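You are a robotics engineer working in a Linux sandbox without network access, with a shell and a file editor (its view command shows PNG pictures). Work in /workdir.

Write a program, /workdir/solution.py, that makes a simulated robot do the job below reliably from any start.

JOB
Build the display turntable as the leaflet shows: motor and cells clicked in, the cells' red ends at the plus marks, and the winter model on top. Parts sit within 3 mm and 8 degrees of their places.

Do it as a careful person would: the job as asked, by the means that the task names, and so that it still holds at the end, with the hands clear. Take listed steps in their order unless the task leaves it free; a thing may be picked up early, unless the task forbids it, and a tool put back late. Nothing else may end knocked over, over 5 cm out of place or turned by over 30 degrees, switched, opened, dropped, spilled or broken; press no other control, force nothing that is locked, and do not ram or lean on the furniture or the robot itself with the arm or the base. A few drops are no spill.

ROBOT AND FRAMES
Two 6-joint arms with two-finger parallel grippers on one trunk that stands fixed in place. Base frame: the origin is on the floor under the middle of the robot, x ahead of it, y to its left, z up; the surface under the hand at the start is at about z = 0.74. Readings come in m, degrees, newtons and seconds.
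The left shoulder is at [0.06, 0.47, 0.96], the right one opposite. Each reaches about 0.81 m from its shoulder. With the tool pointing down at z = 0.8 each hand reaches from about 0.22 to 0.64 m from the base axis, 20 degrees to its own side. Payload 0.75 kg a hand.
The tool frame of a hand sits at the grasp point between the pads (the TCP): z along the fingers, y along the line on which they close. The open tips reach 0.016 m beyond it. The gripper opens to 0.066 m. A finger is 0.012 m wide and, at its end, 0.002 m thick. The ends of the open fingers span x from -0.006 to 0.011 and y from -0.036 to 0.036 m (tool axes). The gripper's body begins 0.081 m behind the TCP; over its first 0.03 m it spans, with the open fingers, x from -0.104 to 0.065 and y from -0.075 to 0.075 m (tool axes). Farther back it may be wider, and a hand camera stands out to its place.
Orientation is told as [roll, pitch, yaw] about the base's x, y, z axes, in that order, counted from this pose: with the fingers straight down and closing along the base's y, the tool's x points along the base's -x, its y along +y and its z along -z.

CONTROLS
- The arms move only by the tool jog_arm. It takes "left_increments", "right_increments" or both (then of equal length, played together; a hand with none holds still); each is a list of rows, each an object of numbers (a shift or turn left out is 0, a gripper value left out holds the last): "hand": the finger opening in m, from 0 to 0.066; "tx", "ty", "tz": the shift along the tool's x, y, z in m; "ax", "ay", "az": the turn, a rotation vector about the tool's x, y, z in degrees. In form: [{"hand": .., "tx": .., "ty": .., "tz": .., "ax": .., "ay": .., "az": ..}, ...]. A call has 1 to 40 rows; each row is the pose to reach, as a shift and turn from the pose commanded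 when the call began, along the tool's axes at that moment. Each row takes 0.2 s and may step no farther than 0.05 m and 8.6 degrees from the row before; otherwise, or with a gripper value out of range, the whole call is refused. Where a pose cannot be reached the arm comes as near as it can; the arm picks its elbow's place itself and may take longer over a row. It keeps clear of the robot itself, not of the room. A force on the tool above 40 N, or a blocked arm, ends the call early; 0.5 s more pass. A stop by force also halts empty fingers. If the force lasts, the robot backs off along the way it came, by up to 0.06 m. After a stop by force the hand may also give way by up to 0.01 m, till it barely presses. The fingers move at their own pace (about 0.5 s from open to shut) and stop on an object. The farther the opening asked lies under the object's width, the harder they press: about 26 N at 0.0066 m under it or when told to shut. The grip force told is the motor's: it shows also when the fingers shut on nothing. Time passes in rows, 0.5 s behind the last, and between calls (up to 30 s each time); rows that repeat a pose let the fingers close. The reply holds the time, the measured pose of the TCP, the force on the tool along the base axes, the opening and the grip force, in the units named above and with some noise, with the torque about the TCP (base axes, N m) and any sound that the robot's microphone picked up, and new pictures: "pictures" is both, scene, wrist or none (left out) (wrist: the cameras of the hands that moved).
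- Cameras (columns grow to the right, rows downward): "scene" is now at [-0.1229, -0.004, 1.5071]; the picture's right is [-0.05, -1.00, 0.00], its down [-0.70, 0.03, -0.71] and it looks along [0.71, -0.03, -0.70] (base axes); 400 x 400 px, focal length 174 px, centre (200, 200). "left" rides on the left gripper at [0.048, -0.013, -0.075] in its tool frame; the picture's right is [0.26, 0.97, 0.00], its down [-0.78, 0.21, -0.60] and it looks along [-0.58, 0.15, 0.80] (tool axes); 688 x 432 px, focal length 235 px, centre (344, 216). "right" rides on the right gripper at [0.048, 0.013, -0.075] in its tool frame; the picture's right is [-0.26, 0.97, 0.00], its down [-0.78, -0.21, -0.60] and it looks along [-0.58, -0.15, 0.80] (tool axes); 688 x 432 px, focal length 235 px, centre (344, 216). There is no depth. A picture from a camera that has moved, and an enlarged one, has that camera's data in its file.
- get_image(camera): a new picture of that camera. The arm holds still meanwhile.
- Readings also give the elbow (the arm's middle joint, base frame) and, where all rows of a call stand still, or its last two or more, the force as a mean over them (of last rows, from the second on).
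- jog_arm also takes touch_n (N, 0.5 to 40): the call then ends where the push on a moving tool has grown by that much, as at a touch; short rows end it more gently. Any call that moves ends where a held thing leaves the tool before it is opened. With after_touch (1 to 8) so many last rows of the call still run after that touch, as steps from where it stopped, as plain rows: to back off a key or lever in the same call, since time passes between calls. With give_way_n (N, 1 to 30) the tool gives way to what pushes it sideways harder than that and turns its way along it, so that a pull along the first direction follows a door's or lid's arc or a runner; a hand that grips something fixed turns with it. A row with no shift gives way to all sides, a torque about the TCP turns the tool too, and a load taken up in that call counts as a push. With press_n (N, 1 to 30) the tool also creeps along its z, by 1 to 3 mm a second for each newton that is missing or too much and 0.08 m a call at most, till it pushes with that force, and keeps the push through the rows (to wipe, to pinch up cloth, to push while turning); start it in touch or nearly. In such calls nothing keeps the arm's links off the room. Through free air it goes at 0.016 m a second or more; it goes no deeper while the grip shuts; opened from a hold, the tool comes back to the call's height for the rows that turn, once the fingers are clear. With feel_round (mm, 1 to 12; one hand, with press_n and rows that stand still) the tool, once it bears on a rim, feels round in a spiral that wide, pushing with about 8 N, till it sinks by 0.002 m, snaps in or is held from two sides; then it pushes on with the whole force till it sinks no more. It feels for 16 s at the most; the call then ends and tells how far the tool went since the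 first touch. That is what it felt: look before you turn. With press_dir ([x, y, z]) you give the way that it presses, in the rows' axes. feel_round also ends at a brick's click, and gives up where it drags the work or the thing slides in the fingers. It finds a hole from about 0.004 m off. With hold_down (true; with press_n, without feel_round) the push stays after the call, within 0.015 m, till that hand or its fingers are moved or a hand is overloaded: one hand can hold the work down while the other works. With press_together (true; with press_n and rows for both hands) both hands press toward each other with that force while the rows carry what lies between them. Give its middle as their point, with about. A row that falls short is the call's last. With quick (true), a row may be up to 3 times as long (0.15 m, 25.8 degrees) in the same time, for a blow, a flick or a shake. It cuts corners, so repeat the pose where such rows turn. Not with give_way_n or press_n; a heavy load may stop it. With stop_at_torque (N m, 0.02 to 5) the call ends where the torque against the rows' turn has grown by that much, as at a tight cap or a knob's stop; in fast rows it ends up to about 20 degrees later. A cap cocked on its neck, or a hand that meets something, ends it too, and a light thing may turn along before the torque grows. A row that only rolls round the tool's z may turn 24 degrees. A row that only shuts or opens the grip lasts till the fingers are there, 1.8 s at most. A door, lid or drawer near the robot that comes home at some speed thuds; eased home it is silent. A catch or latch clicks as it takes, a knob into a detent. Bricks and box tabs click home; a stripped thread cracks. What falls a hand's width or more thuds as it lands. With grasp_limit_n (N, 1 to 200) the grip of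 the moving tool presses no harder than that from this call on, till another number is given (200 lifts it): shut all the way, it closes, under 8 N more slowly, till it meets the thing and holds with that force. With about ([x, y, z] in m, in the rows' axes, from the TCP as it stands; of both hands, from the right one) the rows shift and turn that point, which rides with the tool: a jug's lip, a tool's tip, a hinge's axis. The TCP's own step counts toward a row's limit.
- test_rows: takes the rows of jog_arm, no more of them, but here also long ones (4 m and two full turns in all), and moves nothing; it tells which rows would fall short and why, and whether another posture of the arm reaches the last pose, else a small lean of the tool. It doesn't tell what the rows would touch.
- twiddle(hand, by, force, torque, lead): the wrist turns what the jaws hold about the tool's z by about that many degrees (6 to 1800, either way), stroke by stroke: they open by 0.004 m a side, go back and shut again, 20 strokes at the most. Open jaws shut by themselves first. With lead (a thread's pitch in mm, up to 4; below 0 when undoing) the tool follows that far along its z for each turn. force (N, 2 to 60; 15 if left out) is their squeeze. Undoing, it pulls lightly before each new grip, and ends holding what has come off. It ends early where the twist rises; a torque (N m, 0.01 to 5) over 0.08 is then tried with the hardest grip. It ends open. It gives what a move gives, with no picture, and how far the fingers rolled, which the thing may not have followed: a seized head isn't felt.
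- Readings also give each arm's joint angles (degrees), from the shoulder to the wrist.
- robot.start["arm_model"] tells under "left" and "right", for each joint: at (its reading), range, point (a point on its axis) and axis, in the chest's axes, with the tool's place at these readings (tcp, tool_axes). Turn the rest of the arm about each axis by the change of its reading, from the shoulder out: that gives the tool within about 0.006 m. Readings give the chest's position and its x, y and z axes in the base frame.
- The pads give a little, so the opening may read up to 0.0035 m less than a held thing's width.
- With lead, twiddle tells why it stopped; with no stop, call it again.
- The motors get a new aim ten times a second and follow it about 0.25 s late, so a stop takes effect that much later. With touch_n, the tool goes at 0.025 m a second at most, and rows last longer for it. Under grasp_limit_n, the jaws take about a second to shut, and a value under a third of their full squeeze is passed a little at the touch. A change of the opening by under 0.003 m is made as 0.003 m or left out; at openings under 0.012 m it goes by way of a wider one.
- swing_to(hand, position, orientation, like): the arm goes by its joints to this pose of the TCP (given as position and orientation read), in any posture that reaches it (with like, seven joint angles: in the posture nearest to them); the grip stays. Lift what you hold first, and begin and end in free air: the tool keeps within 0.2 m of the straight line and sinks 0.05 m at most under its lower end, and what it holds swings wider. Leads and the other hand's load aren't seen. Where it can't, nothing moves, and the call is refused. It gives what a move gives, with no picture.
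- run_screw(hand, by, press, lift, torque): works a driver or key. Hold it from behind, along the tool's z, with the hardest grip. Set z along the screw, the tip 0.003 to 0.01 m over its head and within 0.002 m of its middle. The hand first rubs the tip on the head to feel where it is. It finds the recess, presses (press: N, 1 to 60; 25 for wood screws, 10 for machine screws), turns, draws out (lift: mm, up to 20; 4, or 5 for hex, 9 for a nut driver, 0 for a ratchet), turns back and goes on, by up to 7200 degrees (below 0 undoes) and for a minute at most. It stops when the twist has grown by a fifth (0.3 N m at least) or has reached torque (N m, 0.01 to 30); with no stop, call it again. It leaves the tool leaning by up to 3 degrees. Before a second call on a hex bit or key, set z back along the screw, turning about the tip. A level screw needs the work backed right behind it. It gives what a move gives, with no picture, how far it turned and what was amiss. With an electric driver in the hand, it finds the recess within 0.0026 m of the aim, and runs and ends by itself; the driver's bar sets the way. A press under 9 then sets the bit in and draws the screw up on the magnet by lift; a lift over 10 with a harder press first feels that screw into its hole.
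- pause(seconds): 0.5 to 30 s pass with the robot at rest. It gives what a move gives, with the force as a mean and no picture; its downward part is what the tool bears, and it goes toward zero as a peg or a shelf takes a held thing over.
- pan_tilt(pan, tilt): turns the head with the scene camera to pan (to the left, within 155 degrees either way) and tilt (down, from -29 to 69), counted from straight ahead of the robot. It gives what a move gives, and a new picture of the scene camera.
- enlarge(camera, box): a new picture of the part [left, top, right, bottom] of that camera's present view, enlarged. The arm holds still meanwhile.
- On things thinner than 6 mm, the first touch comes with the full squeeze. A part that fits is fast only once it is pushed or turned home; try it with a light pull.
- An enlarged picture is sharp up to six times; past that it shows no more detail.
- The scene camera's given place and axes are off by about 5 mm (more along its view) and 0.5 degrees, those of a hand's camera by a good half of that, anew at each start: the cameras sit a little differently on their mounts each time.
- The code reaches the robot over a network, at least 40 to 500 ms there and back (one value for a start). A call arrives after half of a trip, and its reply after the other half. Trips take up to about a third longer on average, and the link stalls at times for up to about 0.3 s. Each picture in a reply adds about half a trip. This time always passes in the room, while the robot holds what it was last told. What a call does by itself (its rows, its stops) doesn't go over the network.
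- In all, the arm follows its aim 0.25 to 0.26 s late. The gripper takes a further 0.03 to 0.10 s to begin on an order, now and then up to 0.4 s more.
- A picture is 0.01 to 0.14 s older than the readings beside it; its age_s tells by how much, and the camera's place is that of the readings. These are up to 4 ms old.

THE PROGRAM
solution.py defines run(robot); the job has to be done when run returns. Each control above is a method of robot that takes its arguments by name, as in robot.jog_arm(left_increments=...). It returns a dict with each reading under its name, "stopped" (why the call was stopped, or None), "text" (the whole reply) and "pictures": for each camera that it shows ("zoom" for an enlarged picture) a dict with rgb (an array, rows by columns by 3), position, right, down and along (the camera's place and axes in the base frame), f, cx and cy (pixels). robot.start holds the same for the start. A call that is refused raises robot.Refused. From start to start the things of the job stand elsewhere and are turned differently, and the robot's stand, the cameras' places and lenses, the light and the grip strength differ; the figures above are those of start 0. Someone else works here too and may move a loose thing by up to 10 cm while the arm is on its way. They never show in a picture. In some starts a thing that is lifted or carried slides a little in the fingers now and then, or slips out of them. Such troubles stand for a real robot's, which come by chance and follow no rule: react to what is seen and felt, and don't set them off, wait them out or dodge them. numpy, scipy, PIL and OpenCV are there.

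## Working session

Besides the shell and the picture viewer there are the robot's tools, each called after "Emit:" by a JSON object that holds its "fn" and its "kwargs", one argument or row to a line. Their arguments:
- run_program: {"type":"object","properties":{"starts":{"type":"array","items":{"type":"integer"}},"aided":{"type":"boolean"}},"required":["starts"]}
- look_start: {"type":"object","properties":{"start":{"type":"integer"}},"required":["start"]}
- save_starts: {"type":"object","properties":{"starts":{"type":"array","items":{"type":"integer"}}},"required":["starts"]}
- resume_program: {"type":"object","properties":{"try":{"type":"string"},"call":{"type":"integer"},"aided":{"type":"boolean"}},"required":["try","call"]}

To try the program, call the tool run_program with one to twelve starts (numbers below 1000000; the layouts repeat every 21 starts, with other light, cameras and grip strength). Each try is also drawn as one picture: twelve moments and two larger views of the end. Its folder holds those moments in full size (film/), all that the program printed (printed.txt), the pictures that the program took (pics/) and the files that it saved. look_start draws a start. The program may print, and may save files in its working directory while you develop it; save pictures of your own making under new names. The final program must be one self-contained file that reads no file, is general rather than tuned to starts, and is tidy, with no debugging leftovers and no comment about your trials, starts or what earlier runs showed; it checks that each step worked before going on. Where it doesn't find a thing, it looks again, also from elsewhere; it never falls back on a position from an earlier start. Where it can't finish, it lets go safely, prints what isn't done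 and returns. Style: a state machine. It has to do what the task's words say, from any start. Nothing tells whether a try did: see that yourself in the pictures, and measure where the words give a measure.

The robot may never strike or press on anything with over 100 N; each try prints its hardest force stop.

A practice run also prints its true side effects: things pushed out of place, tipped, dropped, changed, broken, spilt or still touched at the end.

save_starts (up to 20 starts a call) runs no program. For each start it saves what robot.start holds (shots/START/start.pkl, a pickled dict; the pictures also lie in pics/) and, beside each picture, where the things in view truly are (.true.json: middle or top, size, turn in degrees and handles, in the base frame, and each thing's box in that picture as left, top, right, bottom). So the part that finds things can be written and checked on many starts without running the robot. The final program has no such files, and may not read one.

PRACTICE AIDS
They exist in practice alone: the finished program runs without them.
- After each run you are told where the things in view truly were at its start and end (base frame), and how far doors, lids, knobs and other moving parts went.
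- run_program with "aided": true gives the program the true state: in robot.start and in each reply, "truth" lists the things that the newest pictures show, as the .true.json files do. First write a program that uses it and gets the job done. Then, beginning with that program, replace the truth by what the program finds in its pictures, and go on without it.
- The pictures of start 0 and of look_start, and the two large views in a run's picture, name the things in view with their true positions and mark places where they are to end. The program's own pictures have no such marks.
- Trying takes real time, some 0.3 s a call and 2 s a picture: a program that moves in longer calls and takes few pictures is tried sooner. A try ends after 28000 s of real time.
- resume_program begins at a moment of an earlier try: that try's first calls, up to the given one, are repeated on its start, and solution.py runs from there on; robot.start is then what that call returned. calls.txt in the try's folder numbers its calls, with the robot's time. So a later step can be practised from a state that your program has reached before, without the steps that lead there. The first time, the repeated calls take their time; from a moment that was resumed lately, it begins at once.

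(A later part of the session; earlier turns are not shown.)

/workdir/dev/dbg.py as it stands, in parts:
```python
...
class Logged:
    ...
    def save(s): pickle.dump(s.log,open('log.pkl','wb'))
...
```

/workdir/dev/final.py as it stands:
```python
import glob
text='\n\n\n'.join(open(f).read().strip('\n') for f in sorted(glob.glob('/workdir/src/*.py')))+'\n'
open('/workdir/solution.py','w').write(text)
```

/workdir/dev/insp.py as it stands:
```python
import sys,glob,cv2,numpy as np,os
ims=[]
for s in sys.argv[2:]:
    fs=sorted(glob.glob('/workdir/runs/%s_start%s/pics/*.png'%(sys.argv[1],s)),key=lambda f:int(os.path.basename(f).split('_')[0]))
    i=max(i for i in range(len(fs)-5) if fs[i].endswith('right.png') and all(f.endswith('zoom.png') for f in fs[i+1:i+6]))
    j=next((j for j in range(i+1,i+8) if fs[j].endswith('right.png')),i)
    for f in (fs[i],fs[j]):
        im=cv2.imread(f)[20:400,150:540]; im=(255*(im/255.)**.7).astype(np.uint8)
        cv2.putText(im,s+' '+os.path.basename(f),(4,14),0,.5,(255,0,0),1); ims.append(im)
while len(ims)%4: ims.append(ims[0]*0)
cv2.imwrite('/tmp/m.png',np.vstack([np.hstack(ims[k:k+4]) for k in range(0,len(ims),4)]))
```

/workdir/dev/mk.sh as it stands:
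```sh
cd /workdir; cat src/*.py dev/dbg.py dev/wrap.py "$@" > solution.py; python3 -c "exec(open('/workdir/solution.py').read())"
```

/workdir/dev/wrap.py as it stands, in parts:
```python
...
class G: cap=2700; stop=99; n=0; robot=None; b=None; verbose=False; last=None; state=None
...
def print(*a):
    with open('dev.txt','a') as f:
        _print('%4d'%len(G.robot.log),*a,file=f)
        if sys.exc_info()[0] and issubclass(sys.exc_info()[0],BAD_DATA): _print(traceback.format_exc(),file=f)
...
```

```bash
cd /workdir; python3 dev/insp.py 048 714 715 716 717 718 720 721; grep -h "held platter" runs/03[2-5]*/dev.txt runs/041*/dev.txt | sed 's/.*mm/mm/' | head -60 | pr -3 -t -w 200; for s in 712 716 723; do grep -n "pause\|pan_tilt" runs/048_start$s/calls.txt | cut -d: -f2- | cut -c1-60 | tr '\n' ';'; ls runs/048_start$s/pics/*scene.png | xargs -n1 basename | tr '\n' ' '; echo; done
```

```text
mm[-0.59 0.29 0.10] deg[-1.2 -0.1 0.1] gap 35.6			   mm[0.73 -0.06 2.95] deg[0.1 -0.2 0.0] gap 35.1		      mm[-0.84 -0.25 0.40] deg[0.7 -0.1 -0.1] gap 35.6
mm[-1.19 0.00 6.67] deg[-0.2 -0.7 0.0] gap 35.0			   mm[1.15 0.16 -0.14] deg[-0.7 -0.0 0.1] gap 35.5		      mm[-0.92 -0.37 0.30] deg[1.7 -0.1 0.0] gap 34.8
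mm[0.42 -0.14 0.23] deg[0.4 -0.3 -0.1] gap 35.3			   mm[-0.24 0.05 -0.15] deg[-0.3 -0.2 0.1] gap 35.2		      mm[-0.72 -0.02 -0.09] deg[0.1 -0.4 -0.0] gap 35.3
mm[0.27 0.31 -0.18] deg[-1.5 -0.2 0.2] gap 35.5			   mm[-0.51 0.08 -0.11] deg[-0.4 -0.4 -0.0] gap 35.4		      mm[-0.99 -0.03 0.08] deg[-0.1 -0.3 0.0] gap 35.3
mm[0.28 -0.25 -0.13] deg[0.7 -0.5 -0.1] gap 35.0		   mm[0.75 -0.10 0.25] deg[0.3 -0.6 -0.0] gap 35.4		      mm[0.45 -0.23 -0.18] deg[0.9 -0.5 -0.1] gap 34.9
mm[0.32 0.05 0.14] deg[-0.4 -0.5 0.1] gap 35.4			   mm[2.49 -0.15 5.50] deg[0.4 -0.2 -0.1] gap 35.2		      mm[0.42 -0.35 0.43] deg[1.5 -0.3 0.0] gap 35.5
mm[0.02 -0.32 0.23] deg[1.2 -0.2 0.0] gap 35.4			   mm[-0.59 0.13 -0.31] deg[-0.5 -0.0 0.1] gap 35.4		      mm[2.00 -0.27 -0.53] deg[1.3 -0.1 -0.2] gap 35.5
mm[0.08 -0.17 -0.09] deg[0.6 -0.1 -0.1] gap 35.5		   mm[0.20 -0.45 0.06] deg[2.0 -0.1 0.0] gap 34.9		      mm[-0.94 -0.09 -0.00] deg[0.3 -0.6 -0.0] gap 35.5
mm[0.85 0.26 -0.16] deg[-1.4 -0.2 0.2] gap 34.9			   mm[0.09 0.20 0.27] deg[-1.0 -0.3 0.1] gap 35.3		      mm[-0.63 0.25 0.21] deg[-1.2 -0.2 0.0] gap 35.6
mm[-1.02 -0.12 0.30] deg[0.4 -0.4 -0.0] gap 35.0		   mm[-0.87 -0.26 -0.18] deg[0.8 0.0 -0.1] gap 35.4		      mm[0.41 0.21 0.30] deg[-0.8 -0.3 -0.0] gap 35.4
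mm[0.14 -0.10 0.17] deg[0.0 -0.4 -0.0] gap 34.8			   mm[-0.50 0.01 -0.25] deg[-0.3 -0.2 -0.0] gap 35.4		      mm[1.12 -0.40 -0.18] deg[1.4 -0.2 -0.2] gap 35.4
mm[-0.41 -0.32 -0.02] deg[1.3 -0.2 -0.0] gap 35.5		   mm[0.74 -0.21 0.08] deg[0.6 -0.3 -0.1] gap 35.4		      mm[0.27 0.09 -0.21] deg[-0.5 0.1 0.1] gap 35.3
mm[0.00 -0.12 -0.01] deg[-0.1 -0.0 -0.0] gap 35.5		   mm[0.50 -0.19 0.23] deg[0.4 -0.1 -0.1] gap 35.5		      mm[0.58 0.00 0.13] deg[-0.3 -0.0 0.1] gap 35.5
mm[-0.67 -0.33 0.17] deg[1.2 0.0 -0.0] gap 35.4			   mm[3.35 -0.16 -0.79] deg[0.3 6.0 -0.1] gap 35.5		      mm[-0.92 -0.36 -0.35] deg[1.5 -0.5 -0.2] gap 35.4
mm[0.70 -0.34 -0.23] deg[1.3 -0.3 -0.2] gap 35.4		   mm[0.00 -0.05 0.01] deg[-0.0 -0.0 0.0] gap 35.5		      mm[0.78 -0.11 0.37] deg[0.2 -0.4 -0.0] gap 35.0
5 9.3 s pan_tilt;523 717.4 s pause;529 726.2 s pan_tilt;000_scene.png 006_scene.png 575_scene.png 
5 10.4 s pan_tilt;117 254.4 s pause;123 265.5 s pan_tilt;000_scene.png 006_scene.png 150_scene.png 
5 9.0 s pan_tilt;585 825.7 s pause;591 834.5 s pan_tilt;000_scene.png 006_scene.png 640_scene.png 
```

View /tmp/m.png

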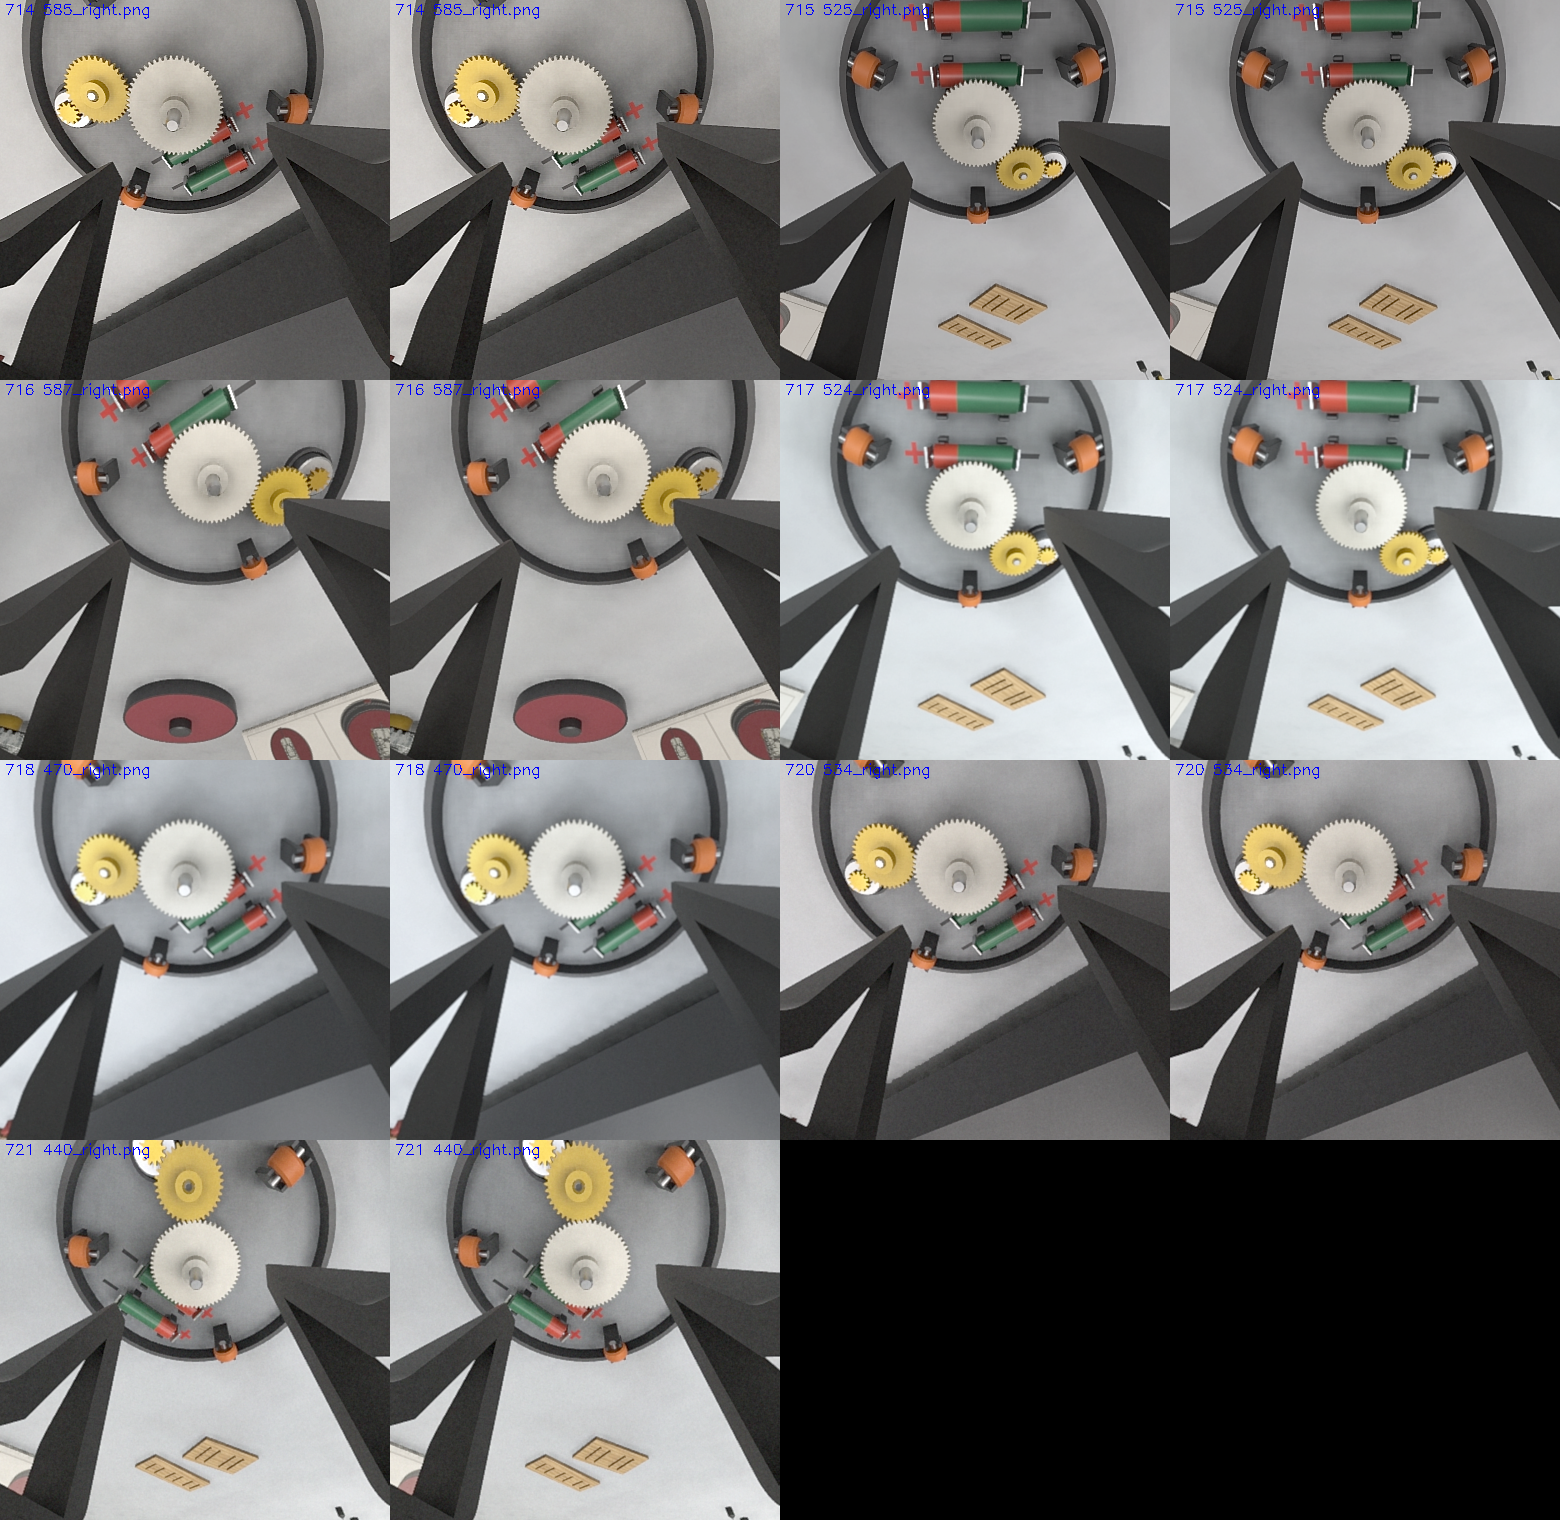

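```bash
cd /workdir; python3 - <<'EOF'
import cv2,glob,numpy as np,os
def pics(s): return sorted(glob.glob('runs/048_start%s/pics/*.png'%s),key=lambda f:int(os.path.basename(f).split('_')[0]))
def tag(im,f): im=(255*(im/255.)**.75).astype(np.uint8); cv2.putText(im,f[14:].replace('/pics/',' '),(4,14),0,.5,(255,0,0),1); return im
ims=[]
for f in ('runs/048_start714/pics/585_right.png','runs/048_start716/pics/587_right.png'): ims.append(tag(cv2.resize(cv2.imread(f),(516,324)),f))
fs=pics('716'); k=[i for i,f in enumerate(fs) if f.endswith('150_scene.png')][0]
ims.append(tag(cv2.resize(cv2.imread(fs[k-1]),(516,324)),fs[k-1]))
for s,n in (('712',575),('716',150),('723',640)):
    f='runs/048_start%s/pics/%03d_scene.png'%(s,n); ims.append(tag(cv2.resize(cv2.imread(f)[130:290,85:340],(516,324),interpolation=cv2.INTER_CUBIC),f))
cv2.imwrite('/tmp/m.png',np.vstack([np.hstack(ims[k:k+3]) for k in range(0,6,3)]))
EOF
awk '{print $4}' runs/048_start713/calls.txt | sort | uniq -c; ls runs/048_start713/film; for s in 7{00..23}; do cat runs/04[68]_start$s/printed.txt | grep -c "not heard\|Not done"; done | tr '\n' ' '
```

```text
     65 enlarge
    139 get_image
    725 jog_arm
      1 pan_tilt
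      2 swing_to
00_0s.png
01_47s.png
02_106s.png
03_151s.png
04_252s.png
05_363s.png
06_573s.png
07_801s.png
08_995s.png
09_1169s.png
10_1446s.png
11_1641s.png
0 0 0 0 0 0 0 0 0 0 0 0 0 0 0 0 0 0 0 0 0 0 0 0 
```

View /tmp/m.png

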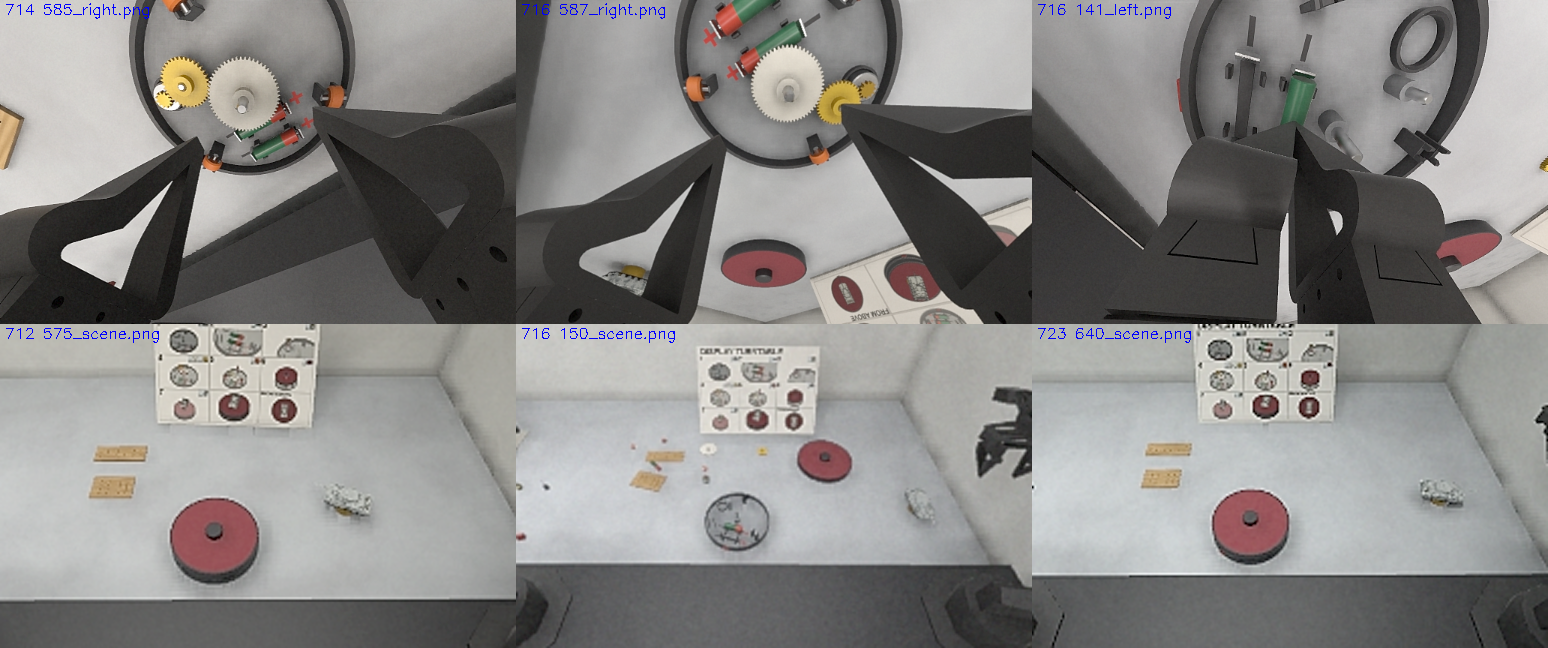

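View /workdir/runs/048_start713/film.png

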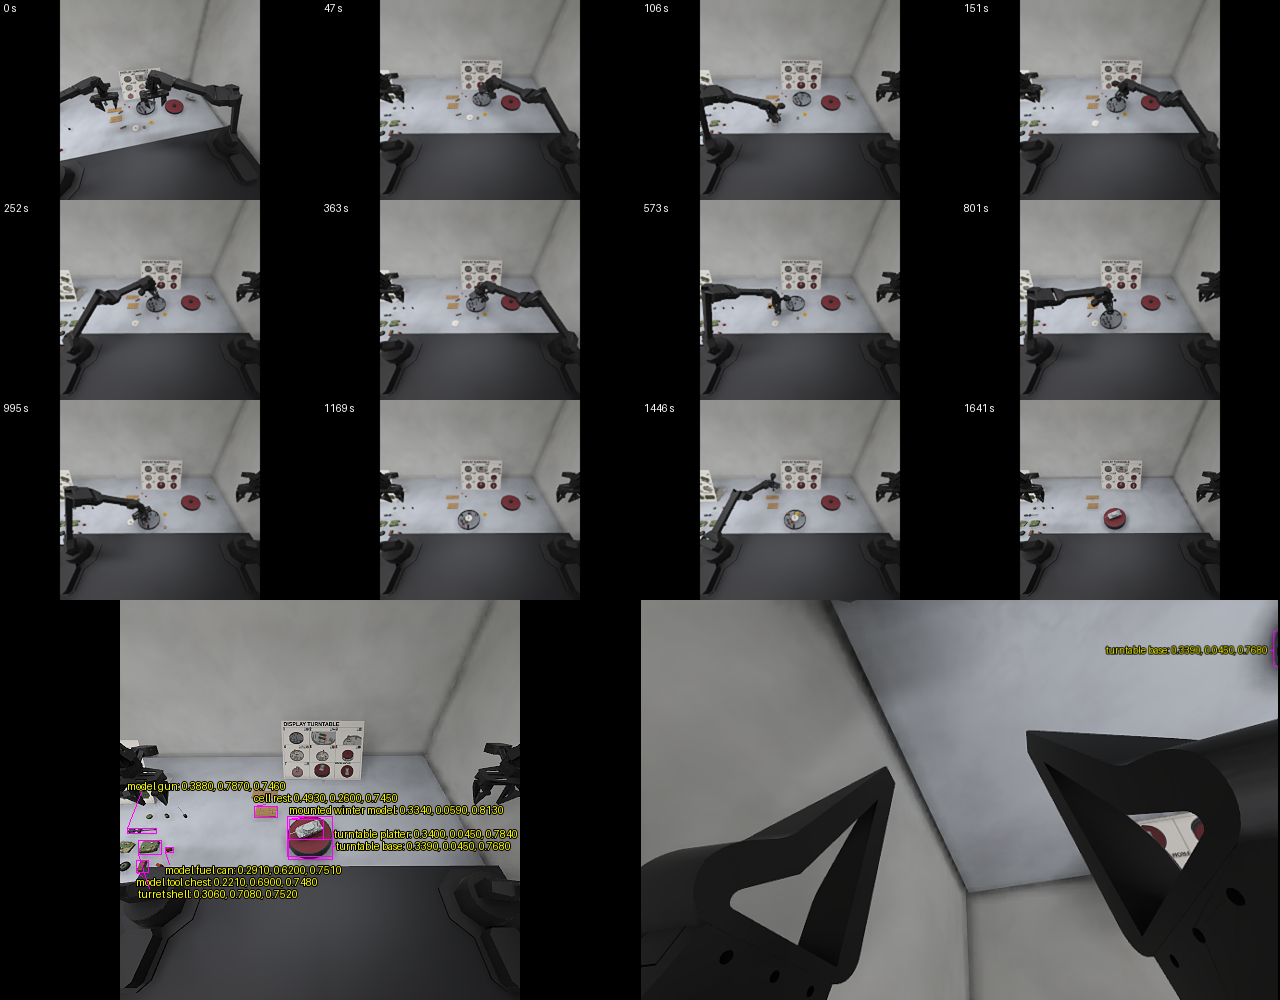

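```bash
cd /workdir; python3 - <<'EOF'
import cv2,glob,numpy as np,os
def pics(s): return sorted(glob.glob('runs/048_start%s/pics/*.png'%s),key=lambda f:int(os.path.basename(f).split('_')[0]))
def tag(im,f): im=(255*(im/255.)**.75).astype(np.uint8); cv2.putText(im,f[14:].replace('/pics/',' '),(4,14),0,.5,(255,0,0),1); return im
fs=pics('716'); k=[i for i,f in enumerate(fs) if f.endswith('587_right.png')][0]
ims=[tag(cv2.resize(cv2.imread(f),(400,251)),f) for f in fs[k+3:k+11]]
fs=[f for f in pics('713') if not f.endswith('zoom.png')]
print(' '.join(os.path.basename(f)[:-4].replace('_left','L').replace('_right','R') for f in fs))
cv2.imwrite('/tmp/m.png',np.vstack([np.hstack(ims[k:k+4]) for k in range(0,8,4)]))
EOF
cat > /tmp/h713.py <<'EOF'
G.cap=1000; G.stop=1
EOF
sh dev/mk.sh /tmp/h713.py
```

```text
000_scene 000L 000R 006_scene 016L 019R 022R 024R 027R 030R 033R 037L 039L 042L 045L 048L 082R 084R 102R 104R 107R 110R 112R 116L 118L 121L 123L 126L 128L 130L 145L 148L 150L 153L 155L 159R 161R 163R 166R 168R 172L 176L 191L 193L 195L 198L 200L 203R 206R 208R 210R 213R 216L 219L 233L 235L 237L 240L 242L 245R 247R 250R 252R 254R 258L 260L 275L 277L 280L 282L 284L 287R 290R 292R 294R 296R 354L 356L 368L 370L 373L 375L 377L 380R 382R 384R 387R 389R 417L 420L 433L 435L 437L 440L 442L 445R 447R 449R 451R 453R 481L 483L 498L 500L 502L 504L 506L 509R 511R 514R 516R 518R 538L 574L 610L 642L 664L 688L 692L 700L 716L 719L 722L 736L 738L 740L 742L 744L 747R 749R 751R 754R 756R 774L 792L 817L 833L 887L 902L 907R 967R 977R 990R
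```

View /tmp/m.png

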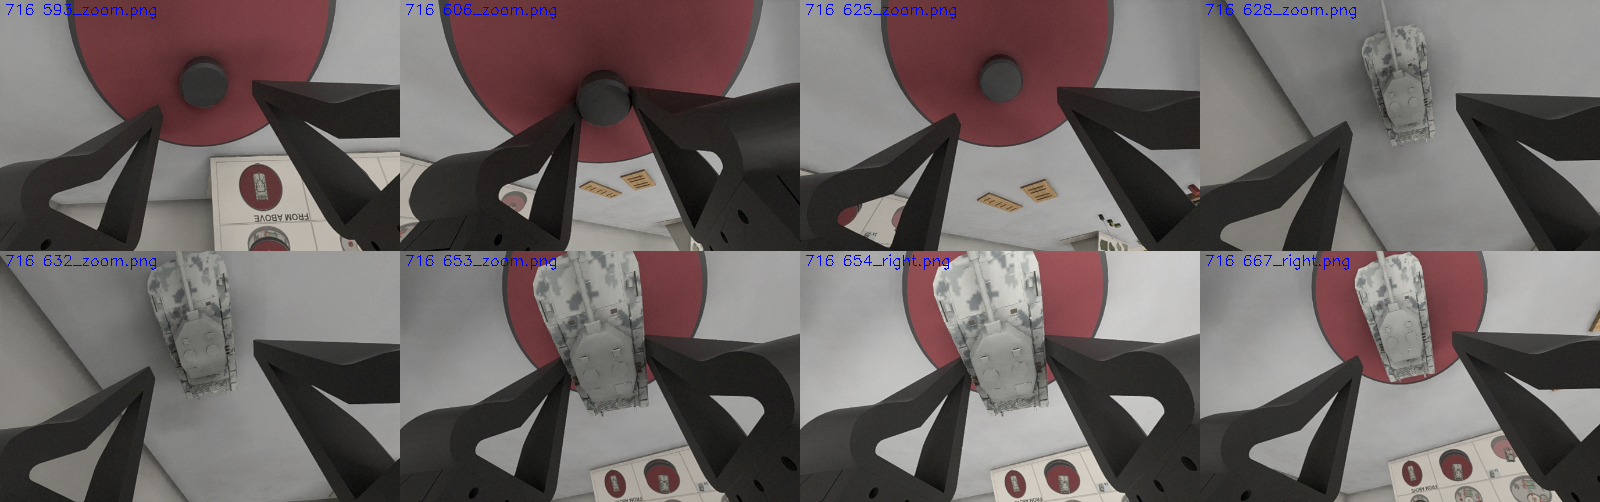

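Emit:
{"fn": "run_program", "kwargs": {
  "starts": [713],
  "aided": true
}}

```text
start 713: the program ran to its end; ended at 908 s after 459 calls; force stops 0; side effects: none; picture: runs/049_start713/film.png
truly, at the start (base frame, m): turntable base middle [0.572, -0.016, 0.768], turned -158.0 degrees; small gear middle [0.395, -0.042, 0.746], turned -18.0 degrees; large gear middle [0.361, 0.09, 0.746], turned -10.0 degrees; orange roller middle [0.612, 0.146, 0.749], turned -148.0 degrees; orange roller middle [0.658, 0.189, 0.749], turned -52.0 degrees; orange roller middle [0.747, 0.262, 0.749], turned -164.0 degrees; turntable platter middle [0.522, -0.293, 0.758], turned 115.0 degrees; mounted winter model middle [0.582, -0.509, 0.766], turned -47.0 degrees; small motor middle [0.351, 0.021, 0.752], turned -56.0 degrees; green cell middle [0.562, 0.223, 0.747], turned -55.0 degrees; green cell middle [0.389, 0.192, 0.747], turned 108.0 degrees; cell rest middle [0.493, 0.26, 0.745], turned -89.0 degrees; roller rest middle [0.606, 0.285, 0.744], turned -90.0 degrees
truly, at the end (base frame, m): turntable base middle [0.331, 0.041, 0.768], turned -172.0 degrees; small gear middle [0.275, -0.088, 0.746], turned -16.0 degrees; large gear middle [0.305, 0.208, 0.746], turned 5.0 degrees; orange roller middle [0.612, 0.146, 0.749], turned -148.0 degrees; orange roller middle [0.658, 0.189, 0.749], turned -52.0 degrees; turntable platter middle [0.522, -0.293, 0.758], turned 115.0 degrees; mounted winter model middle [0.582, -0.509, 0.766], turned -47.0 degrees; small motor middle [0.263, 0.158, 0.752], turned -56.0 degrees; green cell middle [0.327, 0.069, 0.757], turned -172.0 degrees; model fuel can middle [0.291, 0.62, 0.751], turned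 -75.0 degrees; model tool chest middle [0.221, 0.69, 0.748], turned -80.0 degrees; turret shell middle [0.306, 0.708, 0.752], turned -84.0 degrees; cell rest middle [0.493, 0.26, 0.745], turned -89.0 degrees; model gun middle [0.388, 0.787, 0.746], turned -87.0 degrees
```

```bash
cd /workdir; python3 dev/final.py; cmp solution.py /tmp/final_046.py && echo SAME; wc solution.py; diff -r src /tmp/src_046 && echo SRC_SAME; ls runs | tail -30
```

```text
SAME
  2266  13530 111528 solution.py
SRC_SAME
043_start640
044_start638
045_start638
046_start700
046_start701
046_start702
046_start703
046_start704
046_start705
046_start706
046_start707
046_start708
046_start709
046_start710
046_start711
047_start708
047_start710
048_start712
048_start713
048_start714
048_start715
048_start716
048_start717
048_start718
048_start719
048_start720
048_start721
048_start722
048_start723
049_start713
```

```bash
cd /workdir; ls runs/048_start716/pics | grep png | awk -F_ '$1>=520 && $1<=600' | tr '\n' ' '; echo; cat runs/048_start716/printed.txt | tail -40
```

```text
522_zoom.png 523_left.png 538_left.png 539_zoom.png 542_zoom.png 544_zoom.png 555_zoom.png 556_left.png 571_left.png 572_zoom.png 576_right.png 577_zoom.png 578_zoom.png 579_zoom.png 580_zoom.png 581_zoom.png 583_right.png 584_zoom.png 585_zoom.png 587_right.png 588_zoom.png 591_zoom.png 593_zoom.png 
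carry: the left arm did not arrive: stopped in row 1 (left hand): the held thing left the tool; the commanded pose is now the measured one
```

```bash
cd /workdir; python3 - <<'E'
from PIL import Image, ImageDraw
names="538_left 539_zoom 542_zoom 544_zoom 555_zoom 556_left 571_left 572_zoom 576_right 577_zoom 578_zoom 579_zoom 580_zoom 581_zoom 583_right 584_zoom 585_zoom 587_right 588_zoom 591_zoom".split()
W,H=400,300
m=Image.new('RGB',(W*5,H*4))
for i,n in enumerate(names):
    im=Image.open(f'runs/048_start716/pics/{n}.png').convert('RGB'); im.thumbnail((W,H))
    ImageDraw.Draw(im).text((3,3),n,fill=(255,255,0))
    m.paste(im,((i%5)*W,(i//5)*H))
m.save('/tmp/m.png')
E
```

```text
(no output)
```

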